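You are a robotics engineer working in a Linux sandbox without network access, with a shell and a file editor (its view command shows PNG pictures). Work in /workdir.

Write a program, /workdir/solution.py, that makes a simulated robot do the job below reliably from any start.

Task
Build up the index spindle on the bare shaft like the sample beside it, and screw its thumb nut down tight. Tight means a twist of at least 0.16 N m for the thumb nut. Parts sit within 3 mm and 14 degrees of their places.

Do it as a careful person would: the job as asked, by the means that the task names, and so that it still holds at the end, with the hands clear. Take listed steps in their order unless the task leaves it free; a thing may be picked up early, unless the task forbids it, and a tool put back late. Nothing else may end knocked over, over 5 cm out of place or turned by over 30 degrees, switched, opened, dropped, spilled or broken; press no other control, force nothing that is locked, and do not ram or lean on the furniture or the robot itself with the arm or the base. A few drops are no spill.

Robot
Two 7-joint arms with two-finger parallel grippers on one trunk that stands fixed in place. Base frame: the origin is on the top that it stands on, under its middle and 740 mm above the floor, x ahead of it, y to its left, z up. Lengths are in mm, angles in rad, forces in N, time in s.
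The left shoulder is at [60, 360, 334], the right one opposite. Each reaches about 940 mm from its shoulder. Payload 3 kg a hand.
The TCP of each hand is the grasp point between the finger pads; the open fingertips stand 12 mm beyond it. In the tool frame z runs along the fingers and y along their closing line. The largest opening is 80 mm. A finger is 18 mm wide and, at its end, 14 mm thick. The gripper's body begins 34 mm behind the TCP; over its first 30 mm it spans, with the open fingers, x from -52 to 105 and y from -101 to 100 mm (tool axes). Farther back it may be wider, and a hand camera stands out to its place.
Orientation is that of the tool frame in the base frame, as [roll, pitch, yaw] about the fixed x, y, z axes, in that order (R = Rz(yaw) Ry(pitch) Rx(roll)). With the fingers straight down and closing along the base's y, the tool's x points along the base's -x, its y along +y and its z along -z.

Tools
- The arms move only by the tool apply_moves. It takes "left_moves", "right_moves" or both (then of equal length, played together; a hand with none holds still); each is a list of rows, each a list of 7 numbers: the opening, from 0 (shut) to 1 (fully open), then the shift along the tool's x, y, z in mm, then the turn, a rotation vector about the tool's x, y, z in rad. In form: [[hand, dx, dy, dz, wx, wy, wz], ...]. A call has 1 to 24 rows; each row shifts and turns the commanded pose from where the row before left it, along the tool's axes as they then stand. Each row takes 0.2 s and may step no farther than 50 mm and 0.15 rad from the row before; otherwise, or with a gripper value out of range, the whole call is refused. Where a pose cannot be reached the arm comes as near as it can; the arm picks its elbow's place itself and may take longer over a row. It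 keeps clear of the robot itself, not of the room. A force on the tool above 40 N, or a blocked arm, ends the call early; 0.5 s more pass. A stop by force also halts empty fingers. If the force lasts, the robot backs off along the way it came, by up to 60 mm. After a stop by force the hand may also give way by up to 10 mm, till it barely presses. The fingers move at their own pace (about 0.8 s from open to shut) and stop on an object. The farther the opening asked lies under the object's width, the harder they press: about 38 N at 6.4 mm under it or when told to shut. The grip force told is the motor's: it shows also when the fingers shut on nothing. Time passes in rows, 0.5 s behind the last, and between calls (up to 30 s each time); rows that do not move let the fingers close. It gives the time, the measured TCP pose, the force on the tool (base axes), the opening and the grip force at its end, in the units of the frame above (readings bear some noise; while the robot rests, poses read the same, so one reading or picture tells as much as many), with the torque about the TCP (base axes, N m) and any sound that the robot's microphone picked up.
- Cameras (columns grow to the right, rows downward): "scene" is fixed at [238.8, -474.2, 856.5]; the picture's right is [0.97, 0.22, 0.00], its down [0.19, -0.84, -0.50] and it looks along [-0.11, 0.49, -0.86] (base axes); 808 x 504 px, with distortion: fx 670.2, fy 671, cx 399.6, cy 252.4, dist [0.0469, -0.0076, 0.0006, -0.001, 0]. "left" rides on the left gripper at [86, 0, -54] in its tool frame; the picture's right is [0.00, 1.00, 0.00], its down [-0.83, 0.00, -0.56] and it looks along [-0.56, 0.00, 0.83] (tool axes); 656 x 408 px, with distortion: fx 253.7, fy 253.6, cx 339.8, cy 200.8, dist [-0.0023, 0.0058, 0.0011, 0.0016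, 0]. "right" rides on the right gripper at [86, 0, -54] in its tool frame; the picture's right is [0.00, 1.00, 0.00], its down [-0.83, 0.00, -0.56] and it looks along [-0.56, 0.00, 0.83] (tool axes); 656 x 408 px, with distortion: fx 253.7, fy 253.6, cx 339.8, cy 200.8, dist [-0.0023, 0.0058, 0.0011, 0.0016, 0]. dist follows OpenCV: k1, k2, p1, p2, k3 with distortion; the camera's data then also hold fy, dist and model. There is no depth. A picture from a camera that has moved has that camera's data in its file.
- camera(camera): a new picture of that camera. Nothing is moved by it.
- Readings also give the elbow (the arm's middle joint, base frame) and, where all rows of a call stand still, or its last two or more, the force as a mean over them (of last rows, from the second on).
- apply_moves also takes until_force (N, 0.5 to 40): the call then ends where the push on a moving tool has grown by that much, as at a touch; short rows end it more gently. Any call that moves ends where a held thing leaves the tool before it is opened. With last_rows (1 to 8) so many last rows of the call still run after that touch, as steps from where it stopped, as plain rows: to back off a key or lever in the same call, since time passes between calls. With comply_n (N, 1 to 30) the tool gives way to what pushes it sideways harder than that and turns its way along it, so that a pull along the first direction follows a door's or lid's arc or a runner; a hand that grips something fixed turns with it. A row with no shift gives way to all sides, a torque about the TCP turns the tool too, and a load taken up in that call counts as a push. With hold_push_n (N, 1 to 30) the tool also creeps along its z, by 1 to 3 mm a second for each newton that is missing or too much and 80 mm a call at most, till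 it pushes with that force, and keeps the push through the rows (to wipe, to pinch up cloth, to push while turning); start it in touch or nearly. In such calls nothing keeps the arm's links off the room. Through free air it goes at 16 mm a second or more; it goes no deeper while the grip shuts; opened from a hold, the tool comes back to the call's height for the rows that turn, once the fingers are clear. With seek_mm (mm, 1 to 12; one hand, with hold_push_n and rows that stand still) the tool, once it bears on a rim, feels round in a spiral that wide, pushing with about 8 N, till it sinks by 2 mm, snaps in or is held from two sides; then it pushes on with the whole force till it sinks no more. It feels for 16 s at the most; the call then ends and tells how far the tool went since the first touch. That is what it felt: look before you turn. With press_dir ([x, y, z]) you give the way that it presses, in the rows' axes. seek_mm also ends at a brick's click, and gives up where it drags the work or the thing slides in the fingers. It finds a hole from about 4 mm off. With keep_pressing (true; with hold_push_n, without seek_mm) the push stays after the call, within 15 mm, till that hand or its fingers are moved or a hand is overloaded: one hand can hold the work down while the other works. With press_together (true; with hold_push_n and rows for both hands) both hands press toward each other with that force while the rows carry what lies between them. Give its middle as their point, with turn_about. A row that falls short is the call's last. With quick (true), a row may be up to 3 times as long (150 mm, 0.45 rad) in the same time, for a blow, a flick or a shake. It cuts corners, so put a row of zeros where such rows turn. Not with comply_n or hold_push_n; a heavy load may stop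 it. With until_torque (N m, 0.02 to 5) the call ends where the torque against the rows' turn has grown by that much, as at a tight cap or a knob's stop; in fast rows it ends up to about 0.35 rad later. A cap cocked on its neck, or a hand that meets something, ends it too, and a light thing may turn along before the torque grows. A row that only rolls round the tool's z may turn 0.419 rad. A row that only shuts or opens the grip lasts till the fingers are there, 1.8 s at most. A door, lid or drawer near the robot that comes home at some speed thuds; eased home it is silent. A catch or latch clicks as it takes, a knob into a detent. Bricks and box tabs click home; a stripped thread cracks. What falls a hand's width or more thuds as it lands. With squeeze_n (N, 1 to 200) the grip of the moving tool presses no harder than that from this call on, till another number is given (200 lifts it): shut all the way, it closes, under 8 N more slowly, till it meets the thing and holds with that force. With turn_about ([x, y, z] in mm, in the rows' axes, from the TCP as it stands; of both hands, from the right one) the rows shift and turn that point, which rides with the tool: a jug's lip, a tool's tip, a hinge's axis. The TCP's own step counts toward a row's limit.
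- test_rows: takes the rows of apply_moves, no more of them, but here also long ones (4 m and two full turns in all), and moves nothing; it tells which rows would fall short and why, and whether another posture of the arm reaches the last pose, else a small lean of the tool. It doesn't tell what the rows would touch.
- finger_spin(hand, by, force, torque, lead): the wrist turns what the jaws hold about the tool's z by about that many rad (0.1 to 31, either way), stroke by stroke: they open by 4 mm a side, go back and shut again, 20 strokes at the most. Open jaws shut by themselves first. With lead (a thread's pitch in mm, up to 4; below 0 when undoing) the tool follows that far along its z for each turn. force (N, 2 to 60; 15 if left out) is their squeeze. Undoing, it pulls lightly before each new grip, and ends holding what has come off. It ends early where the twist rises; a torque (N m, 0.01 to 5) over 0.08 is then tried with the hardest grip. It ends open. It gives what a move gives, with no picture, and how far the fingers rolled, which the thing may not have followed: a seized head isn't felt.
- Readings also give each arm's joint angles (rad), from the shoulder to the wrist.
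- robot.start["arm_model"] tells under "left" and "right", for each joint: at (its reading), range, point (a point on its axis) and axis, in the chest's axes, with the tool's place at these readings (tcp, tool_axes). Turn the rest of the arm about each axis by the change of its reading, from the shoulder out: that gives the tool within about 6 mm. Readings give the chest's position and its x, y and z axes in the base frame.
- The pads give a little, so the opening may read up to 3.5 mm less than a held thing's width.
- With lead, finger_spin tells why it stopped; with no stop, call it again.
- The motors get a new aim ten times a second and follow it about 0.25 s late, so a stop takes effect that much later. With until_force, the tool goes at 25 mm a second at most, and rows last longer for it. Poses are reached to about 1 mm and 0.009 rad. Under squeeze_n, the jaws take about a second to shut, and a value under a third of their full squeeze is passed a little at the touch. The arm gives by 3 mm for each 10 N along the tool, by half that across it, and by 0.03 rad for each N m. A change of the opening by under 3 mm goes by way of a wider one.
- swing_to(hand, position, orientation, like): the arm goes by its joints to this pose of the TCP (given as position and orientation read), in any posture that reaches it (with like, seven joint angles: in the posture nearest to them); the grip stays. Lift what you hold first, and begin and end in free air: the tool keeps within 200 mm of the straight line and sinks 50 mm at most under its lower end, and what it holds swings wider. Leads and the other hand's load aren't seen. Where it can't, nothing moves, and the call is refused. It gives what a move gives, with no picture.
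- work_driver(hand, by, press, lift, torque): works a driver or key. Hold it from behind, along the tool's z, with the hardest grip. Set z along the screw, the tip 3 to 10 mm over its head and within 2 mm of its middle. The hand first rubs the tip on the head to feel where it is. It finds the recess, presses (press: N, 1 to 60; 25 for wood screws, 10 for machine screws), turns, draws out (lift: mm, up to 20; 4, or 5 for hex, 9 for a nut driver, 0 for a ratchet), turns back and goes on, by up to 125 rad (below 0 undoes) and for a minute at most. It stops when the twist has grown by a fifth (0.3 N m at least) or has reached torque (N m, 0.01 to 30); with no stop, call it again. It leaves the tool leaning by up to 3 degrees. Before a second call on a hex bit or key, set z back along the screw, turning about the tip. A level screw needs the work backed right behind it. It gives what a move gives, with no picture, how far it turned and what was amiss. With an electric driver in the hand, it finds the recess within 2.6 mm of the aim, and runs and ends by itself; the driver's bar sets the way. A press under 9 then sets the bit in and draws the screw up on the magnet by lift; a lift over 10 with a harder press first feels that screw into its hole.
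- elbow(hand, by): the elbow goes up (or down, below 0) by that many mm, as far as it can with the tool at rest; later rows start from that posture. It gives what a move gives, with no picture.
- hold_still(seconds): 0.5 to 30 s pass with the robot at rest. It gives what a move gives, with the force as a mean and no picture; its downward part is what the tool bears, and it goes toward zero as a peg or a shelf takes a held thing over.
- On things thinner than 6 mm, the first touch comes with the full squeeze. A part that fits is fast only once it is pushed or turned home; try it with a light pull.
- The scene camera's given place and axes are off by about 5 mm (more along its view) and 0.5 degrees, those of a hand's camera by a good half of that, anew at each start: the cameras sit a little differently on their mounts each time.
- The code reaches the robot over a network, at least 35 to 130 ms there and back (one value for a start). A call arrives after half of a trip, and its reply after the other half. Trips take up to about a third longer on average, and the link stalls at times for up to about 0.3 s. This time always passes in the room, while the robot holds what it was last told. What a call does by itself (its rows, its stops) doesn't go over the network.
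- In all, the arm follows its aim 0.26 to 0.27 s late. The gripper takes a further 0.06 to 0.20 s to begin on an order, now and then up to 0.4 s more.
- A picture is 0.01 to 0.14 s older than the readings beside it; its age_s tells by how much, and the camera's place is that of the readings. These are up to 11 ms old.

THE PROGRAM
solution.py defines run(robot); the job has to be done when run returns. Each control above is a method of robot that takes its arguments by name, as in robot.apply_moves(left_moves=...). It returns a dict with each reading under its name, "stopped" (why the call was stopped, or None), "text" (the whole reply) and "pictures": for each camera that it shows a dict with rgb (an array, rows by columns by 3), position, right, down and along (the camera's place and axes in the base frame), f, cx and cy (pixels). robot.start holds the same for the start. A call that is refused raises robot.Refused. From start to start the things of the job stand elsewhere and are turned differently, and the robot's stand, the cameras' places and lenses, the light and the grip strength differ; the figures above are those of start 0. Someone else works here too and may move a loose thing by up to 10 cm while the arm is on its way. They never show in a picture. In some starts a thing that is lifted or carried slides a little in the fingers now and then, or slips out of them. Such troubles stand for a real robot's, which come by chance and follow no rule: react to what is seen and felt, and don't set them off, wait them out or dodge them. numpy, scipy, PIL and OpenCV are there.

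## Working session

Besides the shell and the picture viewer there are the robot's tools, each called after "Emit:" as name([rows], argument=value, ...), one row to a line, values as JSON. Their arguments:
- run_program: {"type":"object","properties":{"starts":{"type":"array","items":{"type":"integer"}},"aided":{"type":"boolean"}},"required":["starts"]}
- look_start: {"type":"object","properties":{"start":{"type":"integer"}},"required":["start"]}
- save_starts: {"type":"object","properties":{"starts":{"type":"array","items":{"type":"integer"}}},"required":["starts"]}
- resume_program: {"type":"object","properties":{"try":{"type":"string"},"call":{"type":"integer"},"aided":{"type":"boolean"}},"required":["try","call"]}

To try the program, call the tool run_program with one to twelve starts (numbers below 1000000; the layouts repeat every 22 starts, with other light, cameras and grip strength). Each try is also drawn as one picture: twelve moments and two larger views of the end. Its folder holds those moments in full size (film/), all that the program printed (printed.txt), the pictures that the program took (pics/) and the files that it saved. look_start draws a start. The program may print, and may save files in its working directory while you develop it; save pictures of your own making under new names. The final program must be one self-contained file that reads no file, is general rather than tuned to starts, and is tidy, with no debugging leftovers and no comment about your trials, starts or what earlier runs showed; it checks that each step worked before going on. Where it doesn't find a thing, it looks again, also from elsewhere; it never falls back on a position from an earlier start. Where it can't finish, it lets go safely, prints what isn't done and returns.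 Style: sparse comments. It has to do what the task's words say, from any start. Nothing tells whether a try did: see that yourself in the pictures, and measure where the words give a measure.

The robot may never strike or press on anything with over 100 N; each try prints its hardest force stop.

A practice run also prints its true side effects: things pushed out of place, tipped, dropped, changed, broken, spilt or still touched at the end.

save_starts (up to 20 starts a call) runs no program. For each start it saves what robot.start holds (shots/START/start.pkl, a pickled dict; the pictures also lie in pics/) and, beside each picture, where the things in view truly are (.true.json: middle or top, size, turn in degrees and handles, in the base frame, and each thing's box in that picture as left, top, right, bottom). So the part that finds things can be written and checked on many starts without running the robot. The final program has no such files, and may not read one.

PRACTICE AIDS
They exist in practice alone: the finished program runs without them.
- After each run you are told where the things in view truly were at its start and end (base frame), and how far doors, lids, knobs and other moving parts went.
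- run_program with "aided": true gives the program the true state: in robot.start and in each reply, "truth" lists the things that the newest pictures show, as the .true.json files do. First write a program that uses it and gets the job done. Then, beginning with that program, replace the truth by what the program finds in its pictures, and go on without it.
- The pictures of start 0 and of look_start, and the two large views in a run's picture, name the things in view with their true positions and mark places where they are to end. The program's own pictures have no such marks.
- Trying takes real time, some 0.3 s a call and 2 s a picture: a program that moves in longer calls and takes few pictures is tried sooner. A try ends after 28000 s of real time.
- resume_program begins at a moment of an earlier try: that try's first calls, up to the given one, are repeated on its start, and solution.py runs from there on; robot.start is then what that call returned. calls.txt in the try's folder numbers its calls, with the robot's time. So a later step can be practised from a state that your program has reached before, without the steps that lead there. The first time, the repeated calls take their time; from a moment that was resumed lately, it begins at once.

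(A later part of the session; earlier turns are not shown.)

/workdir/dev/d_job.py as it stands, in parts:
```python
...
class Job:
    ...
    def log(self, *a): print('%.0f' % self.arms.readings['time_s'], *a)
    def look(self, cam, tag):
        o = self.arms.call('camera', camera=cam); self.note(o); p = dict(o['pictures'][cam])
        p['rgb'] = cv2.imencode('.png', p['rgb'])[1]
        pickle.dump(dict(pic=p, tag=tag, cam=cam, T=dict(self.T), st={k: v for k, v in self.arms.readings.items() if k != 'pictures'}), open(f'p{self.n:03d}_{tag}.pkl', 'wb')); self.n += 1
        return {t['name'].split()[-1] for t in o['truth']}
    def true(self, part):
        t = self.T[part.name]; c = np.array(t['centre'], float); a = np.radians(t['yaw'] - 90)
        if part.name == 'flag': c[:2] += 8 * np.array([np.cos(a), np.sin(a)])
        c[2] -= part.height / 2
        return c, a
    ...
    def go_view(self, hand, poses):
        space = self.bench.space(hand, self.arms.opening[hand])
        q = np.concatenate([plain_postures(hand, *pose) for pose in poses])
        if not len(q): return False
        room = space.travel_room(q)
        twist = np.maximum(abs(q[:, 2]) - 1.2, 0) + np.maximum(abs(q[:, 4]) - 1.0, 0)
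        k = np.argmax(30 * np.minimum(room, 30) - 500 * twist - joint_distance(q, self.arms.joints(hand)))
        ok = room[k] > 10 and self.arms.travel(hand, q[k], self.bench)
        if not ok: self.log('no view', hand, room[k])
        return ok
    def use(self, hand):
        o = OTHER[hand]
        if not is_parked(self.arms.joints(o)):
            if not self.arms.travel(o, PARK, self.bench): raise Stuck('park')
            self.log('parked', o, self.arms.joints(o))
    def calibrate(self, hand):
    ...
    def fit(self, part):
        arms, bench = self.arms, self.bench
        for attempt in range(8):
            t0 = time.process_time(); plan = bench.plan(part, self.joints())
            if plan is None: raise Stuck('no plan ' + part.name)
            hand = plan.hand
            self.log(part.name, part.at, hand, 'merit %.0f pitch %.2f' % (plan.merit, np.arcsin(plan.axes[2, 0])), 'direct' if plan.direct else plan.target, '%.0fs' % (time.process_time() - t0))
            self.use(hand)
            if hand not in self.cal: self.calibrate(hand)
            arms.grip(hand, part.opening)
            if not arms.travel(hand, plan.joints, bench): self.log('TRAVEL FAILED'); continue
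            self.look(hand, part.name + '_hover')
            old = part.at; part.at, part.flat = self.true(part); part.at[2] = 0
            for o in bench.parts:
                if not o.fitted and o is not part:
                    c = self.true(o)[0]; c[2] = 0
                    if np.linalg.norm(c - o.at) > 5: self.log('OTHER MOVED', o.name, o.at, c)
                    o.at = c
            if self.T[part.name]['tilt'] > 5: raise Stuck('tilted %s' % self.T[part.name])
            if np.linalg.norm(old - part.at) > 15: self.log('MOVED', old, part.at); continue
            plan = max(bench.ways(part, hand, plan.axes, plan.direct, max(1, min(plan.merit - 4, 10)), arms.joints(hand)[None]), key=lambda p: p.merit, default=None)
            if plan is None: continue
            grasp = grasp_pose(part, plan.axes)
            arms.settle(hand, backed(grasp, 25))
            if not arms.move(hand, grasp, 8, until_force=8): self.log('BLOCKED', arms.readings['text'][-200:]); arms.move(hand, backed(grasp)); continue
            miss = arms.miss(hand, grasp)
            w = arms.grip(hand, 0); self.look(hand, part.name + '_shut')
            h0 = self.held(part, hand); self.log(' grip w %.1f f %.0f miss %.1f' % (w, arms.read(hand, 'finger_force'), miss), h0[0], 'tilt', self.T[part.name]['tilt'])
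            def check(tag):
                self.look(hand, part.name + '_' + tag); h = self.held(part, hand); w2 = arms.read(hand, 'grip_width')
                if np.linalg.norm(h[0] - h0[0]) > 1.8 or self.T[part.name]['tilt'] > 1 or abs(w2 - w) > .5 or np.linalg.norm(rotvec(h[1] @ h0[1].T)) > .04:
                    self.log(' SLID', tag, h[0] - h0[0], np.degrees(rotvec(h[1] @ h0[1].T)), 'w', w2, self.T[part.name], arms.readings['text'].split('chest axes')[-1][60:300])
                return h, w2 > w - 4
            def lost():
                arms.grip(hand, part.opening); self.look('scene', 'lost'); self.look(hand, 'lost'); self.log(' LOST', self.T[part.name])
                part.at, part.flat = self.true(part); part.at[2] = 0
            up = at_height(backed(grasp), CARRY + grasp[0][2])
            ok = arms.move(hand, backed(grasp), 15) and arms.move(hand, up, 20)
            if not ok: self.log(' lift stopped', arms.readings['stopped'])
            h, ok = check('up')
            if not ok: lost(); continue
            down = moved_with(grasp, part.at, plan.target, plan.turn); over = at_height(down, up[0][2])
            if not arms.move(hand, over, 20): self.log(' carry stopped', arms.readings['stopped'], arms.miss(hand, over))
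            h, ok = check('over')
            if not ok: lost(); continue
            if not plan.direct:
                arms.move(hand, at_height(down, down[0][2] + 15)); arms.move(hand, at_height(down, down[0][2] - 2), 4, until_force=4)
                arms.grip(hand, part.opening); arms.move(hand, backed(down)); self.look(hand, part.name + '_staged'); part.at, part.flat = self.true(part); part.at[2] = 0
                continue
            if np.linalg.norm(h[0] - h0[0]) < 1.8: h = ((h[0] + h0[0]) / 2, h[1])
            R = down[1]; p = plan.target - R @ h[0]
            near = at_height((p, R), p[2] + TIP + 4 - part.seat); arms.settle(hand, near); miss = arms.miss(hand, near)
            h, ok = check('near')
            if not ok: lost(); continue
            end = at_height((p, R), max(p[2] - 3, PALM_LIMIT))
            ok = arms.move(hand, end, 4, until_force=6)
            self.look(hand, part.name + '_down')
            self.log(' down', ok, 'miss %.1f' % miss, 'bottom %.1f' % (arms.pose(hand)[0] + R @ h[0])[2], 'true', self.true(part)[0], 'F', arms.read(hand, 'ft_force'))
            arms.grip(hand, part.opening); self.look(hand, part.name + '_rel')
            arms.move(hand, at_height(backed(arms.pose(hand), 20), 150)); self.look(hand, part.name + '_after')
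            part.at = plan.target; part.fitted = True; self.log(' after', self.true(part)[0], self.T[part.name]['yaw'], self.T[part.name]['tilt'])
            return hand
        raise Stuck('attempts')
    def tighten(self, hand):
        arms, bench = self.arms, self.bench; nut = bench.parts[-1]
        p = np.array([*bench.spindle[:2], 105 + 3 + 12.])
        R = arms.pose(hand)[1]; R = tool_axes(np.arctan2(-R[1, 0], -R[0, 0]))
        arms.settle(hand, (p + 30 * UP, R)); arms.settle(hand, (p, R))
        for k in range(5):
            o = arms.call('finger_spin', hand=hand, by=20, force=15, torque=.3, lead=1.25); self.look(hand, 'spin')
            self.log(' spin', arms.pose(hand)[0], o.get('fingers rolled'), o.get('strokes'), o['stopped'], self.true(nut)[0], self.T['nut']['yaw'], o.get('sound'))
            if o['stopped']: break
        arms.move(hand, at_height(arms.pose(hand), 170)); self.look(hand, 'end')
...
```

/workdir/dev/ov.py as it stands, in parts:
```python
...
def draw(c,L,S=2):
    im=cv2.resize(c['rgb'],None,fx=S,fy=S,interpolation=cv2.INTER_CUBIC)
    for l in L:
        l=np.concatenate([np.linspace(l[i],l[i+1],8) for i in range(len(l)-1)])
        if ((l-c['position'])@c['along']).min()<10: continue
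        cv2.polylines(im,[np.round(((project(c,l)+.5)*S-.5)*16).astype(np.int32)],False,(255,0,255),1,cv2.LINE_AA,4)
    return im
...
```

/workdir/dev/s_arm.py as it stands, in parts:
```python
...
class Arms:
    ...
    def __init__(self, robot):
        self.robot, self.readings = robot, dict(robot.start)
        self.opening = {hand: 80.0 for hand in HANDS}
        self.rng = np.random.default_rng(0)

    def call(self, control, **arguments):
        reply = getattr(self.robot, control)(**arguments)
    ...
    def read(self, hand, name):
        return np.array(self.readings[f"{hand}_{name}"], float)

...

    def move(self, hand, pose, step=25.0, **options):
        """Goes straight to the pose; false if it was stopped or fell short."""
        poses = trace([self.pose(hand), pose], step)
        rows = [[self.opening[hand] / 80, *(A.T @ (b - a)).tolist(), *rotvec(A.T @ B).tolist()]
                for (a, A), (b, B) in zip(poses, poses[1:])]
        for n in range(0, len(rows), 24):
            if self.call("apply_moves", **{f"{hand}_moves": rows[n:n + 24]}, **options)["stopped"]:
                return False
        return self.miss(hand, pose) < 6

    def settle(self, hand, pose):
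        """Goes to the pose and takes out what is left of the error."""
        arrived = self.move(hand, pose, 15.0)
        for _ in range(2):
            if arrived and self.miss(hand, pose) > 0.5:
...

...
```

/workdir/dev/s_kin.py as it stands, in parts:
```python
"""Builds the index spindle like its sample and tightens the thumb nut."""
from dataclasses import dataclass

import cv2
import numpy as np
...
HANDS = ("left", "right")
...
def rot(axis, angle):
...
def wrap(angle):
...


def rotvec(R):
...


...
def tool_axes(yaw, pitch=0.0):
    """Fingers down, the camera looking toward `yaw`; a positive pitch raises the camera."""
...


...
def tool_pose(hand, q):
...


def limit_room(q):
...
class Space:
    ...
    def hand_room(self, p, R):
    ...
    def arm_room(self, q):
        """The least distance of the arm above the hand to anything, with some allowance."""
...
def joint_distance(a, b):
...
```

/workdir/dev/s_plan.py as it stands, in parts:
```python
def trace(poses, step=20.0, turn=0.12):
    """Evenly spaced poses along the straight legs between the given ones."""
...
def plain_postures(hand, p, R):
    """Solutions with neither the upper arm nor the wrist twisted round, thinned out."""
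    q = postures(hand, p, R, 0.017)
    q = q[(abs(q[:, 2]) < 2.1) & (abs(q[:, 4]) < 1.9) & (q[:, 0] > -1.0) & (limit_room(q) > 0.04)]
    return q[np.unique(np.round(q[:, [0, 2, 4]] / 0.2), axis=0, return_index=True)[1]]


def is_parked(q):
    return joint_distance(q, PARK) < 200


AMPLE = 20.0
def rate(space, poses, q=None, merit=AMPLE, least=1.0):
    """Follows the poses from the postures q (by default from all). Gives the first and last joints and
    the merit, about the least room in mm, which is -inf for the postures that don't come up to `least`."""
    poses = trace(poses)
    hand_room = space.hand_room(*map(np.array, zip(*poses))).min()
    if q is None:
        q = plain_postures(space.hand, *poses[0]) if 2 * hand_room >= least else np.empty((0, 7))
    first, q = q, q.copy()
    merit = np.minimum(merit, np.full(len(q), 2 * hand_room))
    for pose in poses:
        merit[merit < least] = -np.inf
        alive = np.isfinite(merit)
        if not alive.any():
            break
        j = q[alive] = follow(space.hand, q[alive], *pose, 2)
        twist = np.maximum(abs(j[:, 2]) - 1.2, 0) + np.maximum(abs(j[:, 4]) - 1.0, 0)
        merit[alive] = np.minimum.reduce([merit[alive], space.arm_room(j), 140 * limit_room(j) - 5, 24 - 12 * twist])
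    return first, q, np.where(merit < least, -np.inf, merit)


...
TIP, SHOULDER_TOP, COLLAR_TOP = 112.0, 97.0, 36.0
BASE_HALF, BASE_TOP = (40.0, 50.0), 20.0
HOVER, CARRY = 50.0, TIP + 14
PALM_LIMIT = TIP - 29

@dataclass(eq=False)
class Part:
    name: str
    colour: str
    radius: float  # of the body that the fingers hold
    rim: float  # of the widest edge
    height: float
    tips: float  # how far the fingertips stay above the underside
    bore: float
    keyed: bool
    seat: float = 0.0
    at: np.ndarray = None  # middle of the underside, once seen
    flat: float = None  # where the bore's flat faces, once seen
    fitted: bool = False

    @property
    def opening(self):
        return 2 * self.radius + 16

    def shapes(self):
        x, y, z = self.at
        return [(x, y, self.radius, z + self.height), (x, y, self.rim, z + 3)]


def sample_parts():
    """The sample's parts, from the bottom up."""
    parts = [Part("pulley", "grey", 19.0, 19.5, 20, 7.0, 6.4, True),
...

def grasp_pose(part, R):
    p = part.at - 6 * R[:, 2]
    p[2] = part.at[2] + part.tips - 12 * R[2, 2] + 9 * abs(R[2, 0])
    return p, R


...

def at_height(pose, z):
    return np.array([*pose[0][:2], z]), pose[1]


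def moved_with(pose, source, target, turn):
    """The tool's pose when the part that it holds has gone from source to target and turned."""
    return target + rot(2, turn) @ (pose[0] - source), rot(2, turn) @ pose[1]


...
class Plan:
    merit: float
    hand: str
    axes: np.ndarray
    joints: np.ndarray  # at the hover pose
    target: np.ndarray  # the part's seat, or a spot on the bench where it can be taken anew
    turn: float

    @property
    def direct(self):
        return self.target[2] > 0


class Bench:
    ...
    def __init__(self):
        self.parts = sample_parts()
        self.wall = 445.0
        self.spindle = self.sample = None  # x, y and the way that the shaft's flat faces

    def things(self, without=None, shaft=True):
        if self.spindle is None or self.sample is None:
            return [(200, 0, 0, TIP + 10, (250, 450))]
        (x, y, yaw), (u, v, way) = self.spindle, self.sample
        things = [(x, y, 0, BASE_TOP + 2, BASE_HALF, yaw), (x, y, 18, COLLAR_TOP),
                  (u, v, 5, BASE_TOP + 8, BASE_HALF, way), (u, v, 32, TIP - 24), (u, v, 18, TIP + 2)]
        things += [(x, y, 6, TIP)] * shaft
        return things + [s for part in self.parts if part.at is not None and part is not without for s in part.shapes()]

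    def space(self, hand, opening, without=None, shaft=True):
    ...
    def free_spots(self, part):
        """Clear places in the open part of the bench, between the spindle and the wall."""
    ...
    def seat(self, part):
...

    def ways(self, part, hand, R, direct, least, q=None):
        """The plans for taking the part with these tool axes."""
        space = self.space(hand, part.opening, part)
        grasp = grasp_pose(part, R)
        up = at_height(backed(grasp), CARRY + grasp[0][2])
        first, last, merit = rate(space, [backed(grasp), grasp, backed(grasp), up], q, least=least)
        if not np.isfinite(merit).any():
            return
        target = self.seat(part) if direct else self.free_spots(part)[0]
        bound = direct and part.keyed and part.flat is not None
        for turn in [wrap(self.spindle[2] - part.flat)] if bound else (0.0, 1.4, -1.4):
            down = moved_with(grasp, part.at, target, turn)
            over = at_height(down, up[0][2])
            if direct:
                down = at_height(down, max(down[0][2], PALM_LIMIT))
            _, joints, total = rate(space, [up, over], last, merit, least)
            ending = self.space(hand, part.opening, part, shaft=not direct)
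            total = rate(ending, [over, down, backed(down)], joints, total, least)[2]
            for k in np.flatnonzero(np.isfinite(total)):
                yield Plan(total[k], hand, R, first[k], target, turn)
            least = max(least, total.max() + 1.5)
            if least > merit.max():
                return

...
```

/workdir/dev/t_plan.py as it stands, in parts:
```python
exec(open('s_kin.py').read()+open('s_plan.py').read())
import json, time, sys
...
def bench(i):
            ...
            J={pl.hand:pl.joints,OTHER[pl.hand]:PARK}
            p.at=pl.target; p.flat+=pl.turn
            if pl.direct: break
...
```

```bash
cd /workdir/dev; cat > /tmp/t.py <<'E'
exec(open('t_plan.py').read().split("if __name__")[0])
ch=lambda m:' ' if m<0 else str(int(min(m/3,9)))
for i in (0,2,3):
  b=bench(i); 
  for p in b.parts: p.at=None
  for h in HANDS:
    sp=b.space(h,54,None,False)
    for pitch in (0,.25):
        L=['']*3
        for yaw in np.radians(np.arange(0,360,10)):
            R=tool_axes(yaw,pitch); p=np.array([*b.spindle[:2],83.]); Q=plain_postures(h,p,R)
            if not len(Q): L=[l+'-' for l in L]; continue
            r=sp.arm_room(Q); s=140*limit_room(Q)-5; tw=np.maximum(abs(Q[:, 2]) - 1.2, 0) + np.maximum(abs(Q[:, 4]) - 1.0, 0)
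            L[0]+=ch(2*sp.hand_room(p,R)); L[1]+=ch(np.minimum(r,s).max()); L[2]+=ch(np.minimum.reduce([r,s,24-12*tw]).max())
        print(b.spindle[1],h[0],'%4.2f'%pitch,'|'.join(L))
E
python3 /tmp/t.py
```

```text
0.0 l 0.00 999999544444599999999999544444599999|999999999999999999999999999999999999|888888888888888888888888888888888888
0.0 l 0.25 999999963111159999999995111136999999|999999999999999976667999999999999999|888888887777778876667888888888888888
0.0 r 0.00 999999544444599999999999544444599999|999999999999999999999999999999999589|888888888888888888888888888888876588
0.0 r 0.25 999999963111159999999995111136999999|999999999999999976667999999999996799|888888888888888876667887777777876788
50.0 l 0.00 999999999744447999999999999744447999|766688888888888888888888888888888886|555556666666666666666666666666666666
50.0 l 0.25 999999999964112899999999998211579999|997546799999999966788999999999999999|765545566544455555566777888888888887
50.0 r 0.00 999999999744447999999999999744447999|999999999999999999999999999999999336|888888888888888888888888888888886336
50.0 r 0.25 999999999964112899999999998211579999|999999999999999999988999999999995899|888888888888777778888888888888875888
100.0 l 0.00 999999999999999999999999999999999999|0   21222122122212221222122122212221|0   21222122122212221222122122212221
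100.0 l 0.25 99999999999-997899999999999999699999|41100664310-003566112345677877776655|41100454310-003343112345556666666555
100.0 r 0.00 999999999999999999999999999999999999|799999999999999999999999999999997344|788888888888888888888888888888887334
100.0 r 0.25 999999999999997899999999999999699999|999999999999998999999999999999996799|888888888888877677777888888888876788
```

```bash
cd /workdir/dev; python3 - <<'E'
s=open('s_plan.py').read()
s=s.replace('''        twist = np.maximum(abs(j[:, 2]) - 1.2, 0) + np.maximum(abs(j[:, 4]) - 1.0, 0)
        merit[alive] = np.minimum.reduce([merit[alive], space.arm_room(j), 140 * limit_room(j) - 5, 24 - 12 * twist])
''','''        merit[alive] = np.minimum.reduce([merit[alive], space.arm_room(j), 140 * limit_room(j) - 3, 22 - 6 * twist(j)])
''').replace('''def is_parked''','''def twist(q):
    return np.maximum(abs(q[:, 2]) - 1.2, 0) + np.maximum(abs(q[:, 4]) - 1.0, 0)


def is_parked''').replace('(abs(q[:, 2]) < 2.1) & (abs(q[:, 4]) < 1.9)','(abs(q[:, 2]) < 2.4) & (abs(q[:, 4]) < 2.1)')
a=s.index('def grasp_pose'); b=s.index('def at_height')
s=s[:a]+'''@dataclass(eq=False)
class Grasp:
    axes: np.ndarray
    shift: float = 0.0  # along the tool's x, off the middle of the pads
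    rise: float = 0.0
    slant: float = 1.0  # the way in: 0 from straight above, 1 along the fingers

    def pose(self, part):
        R = self.axes
        p = part.at - 6 * R[:, 2] + self.shift * R[:, 0]
        p[2] = part.at[2] + part.tips + self.rise - 12 * R[2, 2] + 9 * abs(R[2, 0])
        return p, R

    def way_out(self, part):
        """The poses at the part, hovering over it and at carrying height."""
        p, R = self.pose(part)
        out = -R[:, 2] * [self.slant, self.slant, 1]
        hover = p + HOVER * out / np.linalg.norm(out), R
        return [(p, R), hover, at_height(hover, CARRY + p[2])]


def backed(pose, by=HOVER):
    return pose[0] - by * pose[1][:, 2], pose[1]


'''+s[b:]
s=s.replace("    axes: np.ndarray\n    joints","    grasp: Grasp\n    joints")
s=s.replace('''        things = [(x, y, 0, BASE_TOP + 2, BASE_HALF, yaw), (x, y, 18, COLLAR_TOP),
                  (u, v, 5, BASE_TOP + 8, BASE_HALF, way), (u, v, 32, TIP - 24), (u, v, 18, TIP + 2)]
''','''        things = [(x, y, 0, BASE_TOP + 2, BASE_HALF, yaw), (x, y, 18, COLLAR_TOP), (u, v, 3, BASE_TOP + 6, BASE_HALF, way),
                  (u, v, 30, 61), (u - 12 * np.cos(way), v - 12 * np.sin(way), 27, 89), (u, v, 17, TIP + 2)]
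''')
a=s.index('    def ways(')
s=s[:a]+'''    def ways(self, part, hand, grasp, direct, least, q=None):
        """The plans for taking the part with this grasp."""
        space = self.space(hand, part.opening, part)
        at, hover, up = grasp.way_out(part)
        first, last, merit = rate(space, [hover, at, hover, up], q, least=least)
        if not np.isfinite(merit).any():
            return
        target = self.seat(part) if direct else self.free_spots(part)[0]
        needed = [wrap(self.spindle[2] - part.flat)] if part.keyed and part.flat is not None else []
        for turn in needed if needed and direct else needed + [0.0, 1.4, -1.4]:
            down = moved_with(at, part.at, target, turn)
            over = at_height(down, up[0][2])
            if direct:
                down = at_height(down, max(down[0][2], PALM_LIMIT))
            _, joints, total = rate(space, [up, over], last, merit, least)
            ending = self.space(hand, part.opening, part, shaft=not direct)
            total = rate(ending, [over, down, backed(down)], joints, total, least)[2]
            for k in np.flatnonzero(np.isfinite(total)):
                yield Plan(total[k], hand, grasp, first[k], target, turn)
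            least = max(least, total.max() + 1.5)
            if least > merit.max():
                return

    def usual_grasps(self, part, joints):
        """(cost, hand, grasp, direct), the plainest and nearest first."""
        options = []
        for hand, pitch, yaw in product(HANDS, (0.0, 0.25, -0.25, 0.5, -0.45), np.radians(np.arange(0, 360, 10))):
            R = tool_axes(yaw, pitch)
            cost = 20 * abs(pitch) + 3 * is_parked(joints[hand]) - 0.2 * np.trace(tool_pose(hand, joints[hand])[1].T @ R)
            options.append((cost + 10 + 8 * part.set_downs, hand, Grasp(R), False))
            if 0 <= pitch < 0.3 and not part.askew:
                options.append((cost, hand, Grasp(R), True))
        return sorted(options, key=lambda option: option[0])

    def tight_grasps(self, part):
        """Grasps for a part in a narrow place: those of many random ones that leave the hand most room."""
        draws = self.rng.uniform([-np.pi, -0.6, -4, 0, 0], [np.pi, 0.85, 4, 2.5, 2], (6000, 5))
        grasps = [Grasp(tool_axes(*draw[:2]), *draw[2:]) for draw in draws]
        space, room = self.space("right", part.opening, part), np.full(len(grasps), np.inf)
        for leg in (0, 1):
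            hopeful = np.flatnonzero(room > 0.5)
            for chunk in np.array_split(hopeful, len(hopeful) // 500 + 1) * (len(hopeful) > 0):
                room[chunk] = space.hand_room(*map(np.array, zip(*(grasps[k].way_out(part)[leg] for k in chunk))))
        best = np.argsort(-np.minimum(room, 5) + self.rng.random(len(room)))[:250]
        return [(10, hand, grasps[k], False) for k in best if room[k] > 0.5 for hand in HANDS]

    def plan(self, part, joints):
        """A good way to take the part, near the arms' present joints if possible, or None."""
        best, best_score = None, -np.inf
        for tight in (False, True):
            if tight and best and best.merit > 6:
                break
            for cost, hand, grasp, direct in self.tight_grasps(part) if tight else self.usual_grasps(part, joints):
                least = max(1.0, best.merit + 1 if tight and best else best_score + cost + 1.5)
                if least > (9 if tight else AMPLE):
                    break
                if any(hand == h and np.trace(R.T @ grasp.axes) > 2.95 for h, R in part.failed):
                    continue
                for plan in self.ways(part, hand, grasp, direct, least):
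                    score = plan.merit - cost - 0.0005 * joint_distance(plan.joints, joints[hand])
                    if score > best_score or plan.merit > best.merit + 0.5 and tight:
                        best, best_score = plan, score
        return best
'''
s=s.replace("    fitted: bool = False\n","    fitted: bool = False\n    askew: bool = False\n    set_downs: int = 0\n    failed: tuple = ()  # the hands and tool axes that didn't get to it where it lies\n")
s=s.replace("        self.wall = 445.0\n","        self.rng = np.random.default_rng(0)\n        self.wall = 445.0\n")
open('s_plan.py','w').write(s)
s=open('s_kin.py').read().replace('import dataclass\n','import dataclass\nfrom itertools import product\n'); open('s_kin.py','w').write(s)
s=open('t_plan.py').read().replace('pl.axes','pl.grasp.axes').replace('p.flat+=pl.turn','p.flat+=pl.turn; p.set_downs+=1'); open('t_plan.py','w').write(s)
E
(OMP_NUM_THREADS=1 python3 t_plan.py 0 1 2 3 4 5 6 7 8 9 10 > /tmp/a.txt 2>&1 &) ; OMP_NUM_THREADS=1 timeout 560 python3 t_plan.py 20 18 19 21 11 12 13 14 15 16 17 | tail -n +4; sleep 25; tail -n +4 /tmp/a.txt
```

```text
20 pulley l m20 p-0.25 STAGE 2s | pulley r m20 p0.25  9s | disc r m20 p0.25  5s | spacer l m2 p-0.31 STAGE 7s | spacer r m20 p0.00  5s | flag r m19 p0.00  1s | nut r m20 p0.00  0s
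18 disc l m20 p0.00  2s | spacer r m19 p0.00  2s | flag r m9 p-0.36 STAGE 18s | flag l m20 p0.00  4s | nut l m11 p-0.25 STAGE 6s | nut l m20 p0.00  0s
19 pulley r m17 p0.50 STAGE 11s | pulley r m20 p0.00  0s | disc r m18 p0.25  1s | spacer r m20 p0.00  0s | flag r m19 p0.00  0s | nut l m8 p-0.25 STAGE 4s | nut r m20 p0.00  7s
21 pulley r m20 p0.00  0s | disc r m17 p0.00  3s | spacer r m7 p-0.49 STAGE 10s | spacer r m20 p0.00  0s | flag r m20 p0.00  0s | nut l m15 p0.25  5s
11 pulley l m20 p0.00  1s | disc l m20 p0.00  0s | spacer l m20 p0.00  0s | flag r m19 p0.00  1s | nut l m20 p0.00  3s
12 pulley l m20 p0.00  2s | disc l m20 p0.00  1s | spacer l m20 p0.00  0s | flag r m20 p0.25  4s | nut r m20 p0.00  0s
13 pulley l m19 p0.00  1s | disc l m20 p-0.25 STAGE 3s | disc l m20 p0.00  0s | spacer l m20 p0.00  0s | flag r m18 p0.00  4s | nut r m20 p0.00  1s
14 pulley r m20 p0.50 STAGE 12s | pulley r m20 p0.00  0s | disc l m17 p0.00  8s | spacer r m11 p-0.25 STAGE 5s | spacer r m20 p0.00  0s | flag r m20 p0.00  0s | nut l m18 p0.00  8s
15 pulley r m19 p0.25  7s | disc l m20 p-0.25 STAGE 4s | disc r m16 p0.00  13s | spacer r m7 p0.00  3s | flag r m20 p0.00  1s | nut r m19 p0.00  0s
16 pulley l m20 p0.00  1s | disc l m20 p0.00  0s | spacer l m18 p0.00  1s | flag r m19 p0.00  2s | nut l m20 p0.00  1s
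17 pulley l m18 p0.00 STAGE 9s | pulley r m20 p0.00  5s | disc r m19 p0.25  13s | spacer r m16 p0.00  1s | flag r m20 p0.00  1s | nut l m18 p0.25  19s
0 pulley l m9 p-0.45 STAGE 4s | pulley l m20 p0.00  0s | disc l m20 p0.00  0s | spacer r m19 p0.00  2s | flag r m9 p0.00  1s | nut r m18 p0.00  1s
1 pulley l m18 p0.00  3s | disc l m20 p0.00  1s | spacer l m20 p0.00  0s | flag r m19 p0.00  1s | nut l m19 p-0.45 STAGE 3s | nut l m20 p0.00  0s
2 pulley l m18 p0.00  4s | disc l m16 p0.00  1s | spacer r m20 p0.00  0s | flag r m19 p0.00  0s | nut r m19 p0.00  0s
3 pulley l m14 p0.25  10s | disc l m20 p0.00 STAGE 3s | disc r m19 p0.00  3s | spacer r m20 p-0.25 STAGE 2s | spacer r m20 p0.00  0s | flag r m10 p0.27 STAGE 10s | flag r m19 p0.00  0s | nut r m20 p0.00  0s
4 pulley r m20 p0.00  0s | disc l m18 p0.25  10s | spacer r m20 p0.25  1s | flag r m20 p0.25  6s | nut r m20 p0.00  0s
5 pulley l m20 p0.00  5s | disc l m20 p0.00  0s | spacer r m7 p-0.29 STAGE 6s | spacer r m18 p0.00  3s | flag l m13 p0.62 STAGE 21s | flag l m20 p0.00  0s | nut l m18 p0.00  2s
6 pulley r m18 p0.25  5s | disc r m20 p0.25  7s | spacer l m8 p0.65 STAGE 18s | spacer r m20 p0.00  7s | flag r m8 p-0.45 STAGE 5s | flag r m20 p0.00  0s | nut l m20 p0.00 STAGE 3s | nut r m20 p0.00  7s
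7 pulley l m20 p0.00  3s | disc l m20 p0.00  0s | spacer r m19 p0.00  1s | flag r m19 p0.25  2s | nut r m19 p0.00  0s
8 pulley l m20 p0.00  2s | disc l m14 p-0.45 STAGE 6s | disc l m20 p0.00  1s | spacer r m19 p0.00  3s | flag r m19 p0.00  0s | nut l m20 p0.00  1s
9 pulley r m19 p0.00  1s | disc l m9 p-0.35 STAGE 7s | disc l m20 p0.00  0s | spacer r m19 p0.00  2s | flag r m18 p0.00  1s | nut r m20 p0.00  1s
10 pulley r m17 p0.00  2s | disc l m20 p0.00 STAGE 4s | disc r m19 p0.00  4s | spacer r m20 p0.00  2s | flag r m7 p0.00  2s | nut r m20 p0.00  0s
```

```bash
cd /workdir/dev; python3 - <<'E'
s=open('s_arm.py').read()
s=s.replace('''    def move(self, hand, pose, step=25.0, **options):
        """Goes straight to the pose; false if it was stopped or fell short."""
        poses = trace([self.pose(hand), pose], step)
        rows = [[self.opening[hand] / 80, *(A.T @ (b - a)).tolist(), *rotvec(A.T @ B).tolist()]
                for (a, A), (b, B) in zip(poses, poses[1:])]
''','''    def rows(self, hand, poses):
        return [[self.opening[hand] / 80, *(A.T @ (b - a)).tolist(), *rotvec(A.T @ B).tolist()]
                for (a, A), (b, B) in zip(poses, poses[1:])]

    def can_follow(self, hand, poses):
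        rows = self.rows(hand, [self.pose(hand)] + poses)
        return "fall short" not in self.robot.test_rows(**{f"{hand}_moves": rows})["text"]

    def move(self, hand, pose, step=25.0, **options):
        """Goes straight to the pose; false if it was stopped or fell short."""
        rows = self.rows(hand, trace([self.pose(hand), pose], step))
''')
open('s_arm.py','w').write(s)
s=open('s_plan.py').read()
s=s.replace('''            down = moved_with(at, part.at, target, turn)
            over = at_height(down, up[0][2])
            if direct:
                down = at_height(down, max(down[0][2], PALM_LIMIT))
''','''            over, down = way_in(part, at, target, turn)
''')
a=s.index('def moved_with'); b=s.index('@dataclass\nclass Plan')
s=s[:a]+'''def way_in(part, pose, target, turn):
    """The poses over and at the target, for a tool that has taken the part at `pose` and turns it."""
    p, R = target + rot(2, turn) @ (pose[0] - part.at), rot(2, turn) @ pose[1]
    return [at_height((p, R), CARRY + pose[0][2]), at_height((p, R), max(p[2], PALM_LIMIT) if target[2] else p[2])]


'''+s[b:]
open('s_plan.py','w').write(s)
s=open('d_job.py').read()
s=s.replace('plan.axes[2, 0]','plan.grasp.axes[2, 0]').replace('hand, plan.axes, plan.direct','hand, plan.grasp, plan.direct')
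s=s.replace("self.log('TRAVEL FAILED'); continue","self.log('TRAVEL FAILED'); part.failed += ((hand, plan.grasp.axes),); continue")
s=s.replace('''            grasp = grasp_pose(part, plan.axes)
            arms.settle(hand, backed(grasp, 25))
''','''            grasp, hover, up = plan.grasp.way_out(part); over, down = way_in(part, grasp, plan.target, plan.turn)
            if not arms.can_follow(hand, [hover, grasp, hover, up, over, down]): self.log('CANNOT FOLLOW'); part.failed += ((hand, plan.grasp.axes),); continue
            arms.settle(hand, ((hover[0] + grasp[0]) / 2, hover[1]))
''').replace("arms.move(hand, backed(grasp)); continue","arms.move(hand, hover); part.failed += ((hand, plan.grasp.axes),); continue")
s=s.replace("            up = at_height(backed(grasp), CARRY + grasp[0][2])\n","").replace("arms.move(hand, backed(grasp), 15)","arms.move(hand, hover, 15)")
s=s.replace("            down = moved_with(grasp, part.at, plan.target, plan.turn); over = at_height(down, up[0][2])\n","")
s=s.replace("self.look(hand, part.name + '_staged');","self.look(hand, part.name + '_staged'); part.set_downs += 1; part.failed = ();")
s=s.replace("        twist = np.maximum(abs(q[:, 2]) - 1.2, 0) + np.maximum(abs(q[:, 4]) - 1.0, 0)\n","").replace("500 * twist","500 * twist(q)")
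s=s.replace("self.log(' grip w","(self.log if abs(w - 2 * part.radius + 1.3) > 1 or self.T[part.name]['tilt'] else lambda *a: 0)(' grip w")
s=s.replace("self.log('parked', o, self.arms.joints(o))","pass")
s=s.replace("self.log(' after', self.true(part)[0], self.T[part.name]['yaw'], self.T[part.name]['tilt'])","abs(self.true(part)[0][2] - part.seat) > 1 and self.log(' after', self.true(part)[0], self.T[part.name]['yaw'], self.T[part.name]['tilt'])")
s=s.replace("self.log(' down', ok,","(self.log if abs(self.true(part)[0][2] - max(part.seat, 66)) > 4 and part.name != 'nut' else lambda *a: 0)(' down', ok,")
s=s.replace("self.log(' spin',","o['stopped'] and self.log(' spin',")
open('d_job.py','w').write(s)
E
cat s_kin.py s_plan.py s_arm.py d_job.py > ../solution.py
```

```text
(no output)
```

Emit:
run_program(starts=[5,6,18,20,21,3], aided=true)

```text
start 5: the program ran to its end; ended at 266 s after 158 calls; force stops 1, the hardest at 40 N; side effects: none; picture: runs/018_start5/film.png
truly, at the start (base frame, mm): toothed pulley middle [310.0, -59.0, 10.0], turned 65.0 degrees; slotted disc middle [112.0, -129.0, 7.0], turned -115.0 degrees; shaft spacer middle [162.0, 255.0, 7.0], turned 71.0 degrees; sensor flag middle [-2.0, 180.0, 7.0], turned 135.0 degrees; thumb nut middle [30.0, -165.0, 7.0], turned -174.0 degrees; spindle base middle [155.0, 0.0, 56.0], turned -90.0 degrees
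truly, at the end (base frame, mm): toothed pulley middle [155.0, 0.0, 46.0], turned -91.0 degrees; slotted disc middle [155.0, 0.0, 63.0], turned -91.0 degrees; shaft spacer middle [162.0, 255.0, 7.0], turned 71.0 degrees; sensor flag middle [-2.0, 180.0, 7.0], turned 135.0 degrees; thumb nut middle [30.0, -165.0, 7.0], turned -174.0 degrees; spindle base middle [155.0, 0.0, 56.0], turned -90.0 degrees
29 pulley [310. -59.   0.] right merit 18 pitch 0.00 direct 10s
51 MOVED [310. -59.   0.] [384. -26.   0.]
51 pulley [384. -26.   0.] right merit 20 pitch -0.25 [281.5   0.    0. ] 4s
86 pulley [280.   1.   0.] left merit 20 pitch 0.00 direct 10s
174  down False miss 0.8 bottom 84.0 true [155.   0.  84.] F [-3.1 -0.2 -0.3]
177 disc [ 112. -129.    0.] left merit 20 pitch 0.00 direct 0s
205 spacer [162. 255.   0.] right merit 7 pitch -0.29 [281.5   0.    0. ] 9s
265 BLOCKED .0], [0.0, 1.0, 0.0], [0.0, 0.0, 1.0]]
stopped in row 2 (right hand): the force on the tool changed by as much as was asked; the commanded pose now lies on the row's line, as far along as the tool got
STUCK no plan spacer

start 6: the program ran to its end; ended at 653 s after 315 calls; force stops 0; side effects: none; picture: runs/018_start6/film.png
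truly, at the start (base frame, mm): toothed pulley middle [128.0, -78.0, 10.0], turned 15.0 degrees; slotted disc middle [261.0, 2.0, 7.0], turned -18.0 degrees; shaft spacer middle [15.0, 212.0, 7.0], turned -134.0 degrees; sensor flag middle [78.0, 214.0, 7.0], turned -102.0 degrees; thumb nut middle [54.0, -192.0, 7.0], turned 73.0 degrees; spindle base middle [155.0, 100.0, 56.0], turned -90.0 degrees
truly, at the end (base frame, mm): toothed pulley middle [155.0, 100.0, 46.0], turned -90.0 degrees; slotted disc middle [155.0, 100.0, 63.0], turned -90.0 degrees; shaft spacer middle [155.0, 100.0, 77.0], turned 145.0 degrees; sensor flag middle [162.0, 100.0, 90.0], turned -90.0 degrees; thumb nut middle [155.0, 100.0, 105.0], turned 73.0 degrees; spindle base middle [155.0, 100.0, 56.0], turned -90.0 degrees
26 pulley [128. -78.   0.] right merit 18 pitch 0.25 direct 8s
63 disc [261.   2.   0.] right merit 20 pitch 0.00 direct 0s
68 disc [261.   2.   0.] right merit 20 pitch 0.25 direct 12s
106 spacer [ 15. 212.   0.] left merit 8 pitch 0.65 [281.5   0.    0. ] 18s
202 spacer [283.  -1.   0.] right merit 20 pitch 0.00 direct 9s
273 flag [ 70.17 215.66   0.  ] right merit 10 pitch -0.29 [281.5   0.    0. ] 11s
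314 flag [281.28   3.     0.  ] right merit 20 pitch 0.00 direct 0s
336  down False miss 0.8 bottom 95.1 true [154.  98.  96.] F [-0.5  0.5  0.1]
338 nut [  54. -192.    0.] left merit 20 pitch 0.00 [281.5   0.    0. ] 4s
384 TRAVEL FAILED
384 nut [  54. -192.    0.] left merit 20 pitch 0.00 [281.5   0.    0. ] 3s
410 nut [283.   0.   0.] right merit 20 pitch 0.00 direct 7s
478  after [155. 100. 105.] 73.0 0
651  spin [155.6  99.2 111.9] 3.386 4 the twist at the wrist rose to the torque asked for [155. 100.  98.] 73.0 None

start 18: the program ran to its end; ended at 305 s after 191 calls; force stops 0; side effects: none; picture: runs/018_start18/film.png
truly, at the start (base frame, mm): slotted disc middle [282.0, -215.0, 7.0], turned 95.0 degrees; shaft spacer middle [116.0, 142.0, 7.0], turned 8.0 degrees; sensor flag middle [31.0, 191.0, 7.0], turned 138.0 degrees; thumb nut middle [-2.0, -85.0, 7.0], turned 82.0 degrees; spindle base middle [155.0, 0.0, 56.0], turned -90.0 degrees
truly, at the end (base frame, mm): toothed pulley middle [155.0, 0.0, 46.0], turned -90.0 degrees; slotted disc middle [155.0, 0.0, 63.0], turned -90.0 degrees; shaft spacer middle [155.0, 0.0, 77.0], turned -71.0 degrees; sensor flag middle [69.0, 225.0, 7.0], turned 156.0 degrees; thumb nut middle [-2.0, -85.0, 7.0], turned 82.0 degrees; spindle base middle [155.0, 0.0, 56.0], turned -90.0 degrees
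38 pulley [ 230. -305.    0.] left merit 14 pitch 0.25 direct 2s
95 MOVED [ 230. -305.    0.] [ 268. -320.    0.]
95 pulley [ 268. -320.    0.] left merit 20 pitch 0.00 direct 2s
113  lift stopped stopped in row 4 (left hand): the arm was blocked (arm near the other arm); the commanded pose is now the measured one
126 disc [ 282. -215.    0.] left merit 20 pitch 0.00 direct 0s
139  lift stopped stopped in row 4 (left hand): the held thing left the tool; the commanded pose is now the measured one
139  SLID up [ 1.35  0.52 49.7 ] [0.58 0.01 4.83] w 0.0 {'name': 'slotted disc', 'centre': [283.0, -217.0, 7.0], 'size': [55.0, 55.0, 14.0], 'yaw': 90.0, 'tilt': 0, 'foot_top_z': [0.0, 14.0]} 
141  LOST {'name': 'slotted disc', 'centre': [283.0, -217.0, 7.0], 'size': [55.0, 55.0, 14.0], 'yaw': 90.0, 'tilt': 0, 'foot_top_z': [0.0, 14.0]}
141 disc [ 283. -217.    0.] left merit 20 pitch 0.00 direct 3s
179 spacer [116. 142.   0.] right merit 19 pitch 0.00 direct 2s
247 flag [ 36.35 196.95   0.  ] right merit 8 pitch -0.41 [281.5   0.    0. ] 22s
284  SLID up [ 19.46 -51.65 126.1 ] [-10.45   0.08 -24.92] w 6.2 {'name': 'sensor flag', 'centre': [65.0, 232.0, 10.0], 'size': [48.0, 40.0, 14.0], 'yaw': 165.0, 'tilt': 177, 'foot_top_z': [2.0, 18.0]} 
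285  LOST {'name': 'sensor flag', 'centre': [69.0, 225.0, 7.0], 'size': [48.0, 40.0, 14.0], 'yaw': 156.0, 'tilt': 180, 'foot_top_z': [0.0, 14.0]}
285 flag [ 72.25 232.31   0.  ] right merit 10 pitch -0.56 [281.5   0.    0. ] 11s
STUCK tilted {'name': 'sensor flag', 'centre': [69.0, 225.0, 7.0], 'size': [48.0, 40.0, 14.0], 'yaw': 156.0, 'tilt': 180, 'foot_top_z': [0.0, 14.0]}

start 20: the program ran to its end; ended at 337 s after 162 calls; force stops 0; side effects: none; picture: runs/018_start20/film.png
truly, at the start (base frame, mm): toothed pulley middle [120.0, -210.0, 10.0], turned -8.0 degrees; slotted disc middle [179.0, -86.0, 7.0], turned -10.0 degrees; shaft spacer middle [68.0, 67.0, 7.0], turned -48.0 degrees; sensor flag middle [235.0, -2.0, 7.0], turned 128.0 degrees; thumb nut middle [158.0, 218.0, 7.0], turned 11.0 degrees; spindle base middle [155.0, 100.0, 56.0], turned -90.0 degrees
truly, at the end (base frame, mm): toothed pulley middle [155.0, 100.0, 46.0], turned -90.0 degrees; slotted disc middle [155.0, 100.0, 63.0], turned -88.0 degrees; shaft spacer middle [68.0, 67.0, 7.0], turned -48.0 degrees; sensor flag middle [235.0, -2.0, 7.0], turned 128.0 degrees; thumb nut middle [158.0, 218.0, 7.0], turned 11.0 degrees; spindle base middle [155.0, 100.0, 56.0], turned -90.0 degrees
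28 pulley [ 120. -210.    0.] left merit 20 pitch -0.25 [321.5 -40.    0. ] 5s
105 pulley [322. -38.   0.] right merit 20 pitch 0.25 direct 19s
195 disc [179. -86.   0.] right merit 19 pitch 0.25 direct 10s
234 spacer [68. 67.  0.] left merit 2 pitch -0.31 [321.5 -20.    0. ] 14s
281 spacer [68. 67.  0.] left merit 4 pitch -0.29 [321.5 -20.    0. ] 20s
303 spacer [68. 67.  0.] left merit 2 pitch -0.29 [321.5 -20.    0. ] 15s
320 spacer [68. 67.  0.] left merit 1 pitch -0.30 [321.5 -20.    0. ] 14s
STUCK no plan spacer

start 21: the program ran to its end; ended at 145 s after 100 calls; force stops 0; side effects: none; picture: runs/018_start21/film.png
truly, at the start (base frame, mm): toothed pulley middle [292.0, 65.0, 10.0], turned 138.0 degrees; slotted disc middle [191.0, -25.0, 7.0], turned 131.0 degrees; shaft spacer middle [56.0, 228.0, 7.0], turned 83.0 degrees; sensor flag middle [295.0, 198.0, 7.0], turned 112.0 degrees; thumb nut middle [114.0, -182.0, 7.0], turned -63.0 degrees; spindle base middle [155.0, 100.0, 56.0], turned -90.0 degrees
truly, at the end (base frame, mm): toothed pulley middle [155.0, 100.0, 46.0], turned -90.0 degrees; slotted disc middle [160.0, 29.0, 19.0], turned -149.0 degrees; shaft spacer middle [56.0, 228.0, 7.0], turned 83.0 degrees; sensor flag middle [295.0, 198.0, 7.0], turned 112.0 degrees; thumb nut middle [114.0, -182.0, 7.0], turned -63.0 degrees; spindle base middle [155.0, 100.0, 56.0], turned -90.0 degrees
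26 pulley [292.  65.   0.] right merit 20 pitch 0.00 direct 0s
30 pulley [292.  65.   0.] right merit 20 pitch 0.00 direct 2s
54  down False miss 1.3 bottom 77.2 true [155. 100.  78.] F [-0.2 -0.4 -2. ]
57 disc [191. -25.   0.] right merit 19 pitch 0.00 direct 0s
62 MOVED [191. -25.   0.] [244. -33.   0.]
62 disc [244. -33.   0.] right merit 19 pitch 0.00 direct 2s
88  carry stopped stopped in row 12 (right hand): the held thing left the tool; the commanded pose is now the measured one 116.8502520397804
88  SLID over [ 21.75  30.48 114.85] [0.01 0.41 3.7 ] w 0.2 {'name': 'slotted disc', 'centre': [160.0, 29.0, 19.0], 'size': [55.0, 55.0, 14.0], 'yaw': -149.0, 'tilt': 27, 'foot_top_z': [-5.0, 42.0]} 
89  LOST {'name': 'slotted disc', 'centre': [160.0, 29.0, 19.0], 'size': [55.0, 55.0, 14.0], 'yaw': -149.0, 'tilt': 27, 'foot_top_z': [-5.0, 42.0]}
89 disc [160.  29.   0.] left merit 8 pitch -0.22 [281.5   0.    0. ] 8s
STUCK tilted {'name': 'slotted disc', 'centre': [160.0, 29.0, 19.0], 'size': [55.0, 55.0, 14.0], 'yaw': -149.0, 'tilt': 27, 'foot_top_z': [-5.0, 42.0]}

start 3: the program ran to its end; ended at 673 s after 312 calls; force stops 0; side effects: none; picture: runs/018_start3/film.png
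truly, at the start (base frame, mm): toothed pulley middle [221.0, -138.0, 10.0], turned 60.0 degrees; slotted disc middle [178.0, -212.0, 7.0], turned 89.0 degrees; shaft spacer middle [174.0, 244.0, 7.0], turned 160.0 degrees; sensor flag middle [41.0, 146.0, 7.0], turned 148.0 degrees; thumb nut middle [313.0, 43.0, 7.0], turned 121.0 degrees; spindle base middle [155.0, 100.0, 56.0], turned -90.0 degrees
truly, at the end (base frame, mm): toothed pulley middle [155.0, 100.0, 46.0], turned -91.0 degrees; slotted disc middle [155.0, 100.0, 63.0], turned -91.0 degrees; shaft spacer middle [155.0, 100.0, 77.0], turned 158.0 degrees; sensor flag middle [163.0, 100.0, 90.0], turned -91.0 degrees; thumb nut middle [155.0, 100.0, 105.0], turned -157.0 degrees; spindle base middle [155.0, 100.0, 56.0], turned -91.0 degrees
25 pulley [ 221. -138.    0.] right merit 18 pitch 0.25 direct 15s
54 TRAVEL FAILED
54 pulley [ 221. -138.    0.] right merit 18 pitch 0.25 direct 15s
72 pulley [ 221. -138.    0.] left merit 14 pitch 0.25 direct 18s
160 disc [ 178. -212.    0.] left merit 18 pitch 0.25 direct 5s
175 disc [ 178. -212.    0.] left merit 20 pitch 0.00 [281.5 -40.    0. ] 3s
200  SLID over [-0.04 -0.05  3.  ] [ 0.11 -0.12  1.18] w 22.9 {'name': 'slotted disc', 'centre': [282.0, -39.0, 131.0], 'size': [55.0, 55.0, 14.0], 'yaw': -92.0, 'tilt': 0, 'foot_top_z': [124.0, 138.0]} 
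206 disc [281. -38.   0.] right merit 19 pitch 0.00 direct 5s
278 spacer [174. 244.   0.] right merit 20 pitch -0.25 [281.5 -20.    0. ] 3s
307 spacer [280. -19.   0.] right merit 20 pitch 0.00 direct 0s
320  lift stopped stopped in row 2 (right hand): the held thing left the tool; the commanded pose is now the measured one
320  SLID up [-9.01 -2.04 52.8 ] [ 0.   -0.12  2.  ] w 0.1 {'name': 'shaft spacer', 'centre': [272.0, -15.0, 7.0], 'size': [22.0, 22.0, 14.0], 'yaw': 156.0, 'tilt': 0, 'foot_top_z': [0.0, 14.0]} 
321  LOST {'name': 'shaft spacer', 'centre': [272.0, -15.0, 7.0], 'size': [22.0, 22.0, 14.0], 'yaw': 156.0, 'tilt': 0, 'foot_top_z': [0.0, 14.0]}
321 spacer [272. -15.   0.] right merit 20 pitch 0.00 direct 0s
339  down False miss 0.6 bottom 93.6 true [156. 100.  94.] F [-1.5 -2.6  0.1]
342 flag [ 45.24 152.78   0.  ] right merit 16 pitch 0.25 direct 6s
349 TRAVEL FAILED
349 flag [ 45.24 152.78   0.  ] right merit 17 pitch 0.25 direct 4s
385 flag [ 45.24 152.78   0.  ] right merit 10 pitch 0.27 [281.5 -40.    0. ] 12s
420 flag [283.36 -42.13   0.  ] right merit 20 pitch 0.25 direct 12s
445  SLID up [-0.35 -1.    3.71] [0.08 0.52 0.86] w 23.0 {'name': 'sensor flag', 'centre': [269.0, -29.0, 130.0], 'size': [48.0, 40.0, 14.0], 'yaw': 66.0, 'tilt': 4, 'foot_top_z': [121.0, 139.0]} 
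451  SLID over [-0.21 -0.68  3.34] [0.2  0.23 1.24] w 23.0 {'name': 'sensor flag', 'centre': [161.0, 99.0, 129.0], 'size': [48.0, 40.0, 14.0], 'yaw': -91.0, 'tilt': 4, 'foot_top_z': [120.0, 137.0]} 
453  SLID near [-0.73 -0.58  3.93] [0.23 0.34 0.69] w 23.0 {'name': 'sensor flag', 'centre': [163.0, 100.0, 123.0], 'size': [48.0, 40.0, 14.0], 'yaw': -91.0, 'tilt': 4, 'foot_top_z': [115.0, 132.0]} 
458 nut [313.  43.   0.] right merit 20 pitch 0.00 direct 0s
480  after [155. 100. 105.] -157.0 0
671  spin [155.   99.7 111. ] 10.036 6 the twist at the wrist rose to the torque asked for [155. 100.  98.] -157.0 None
```

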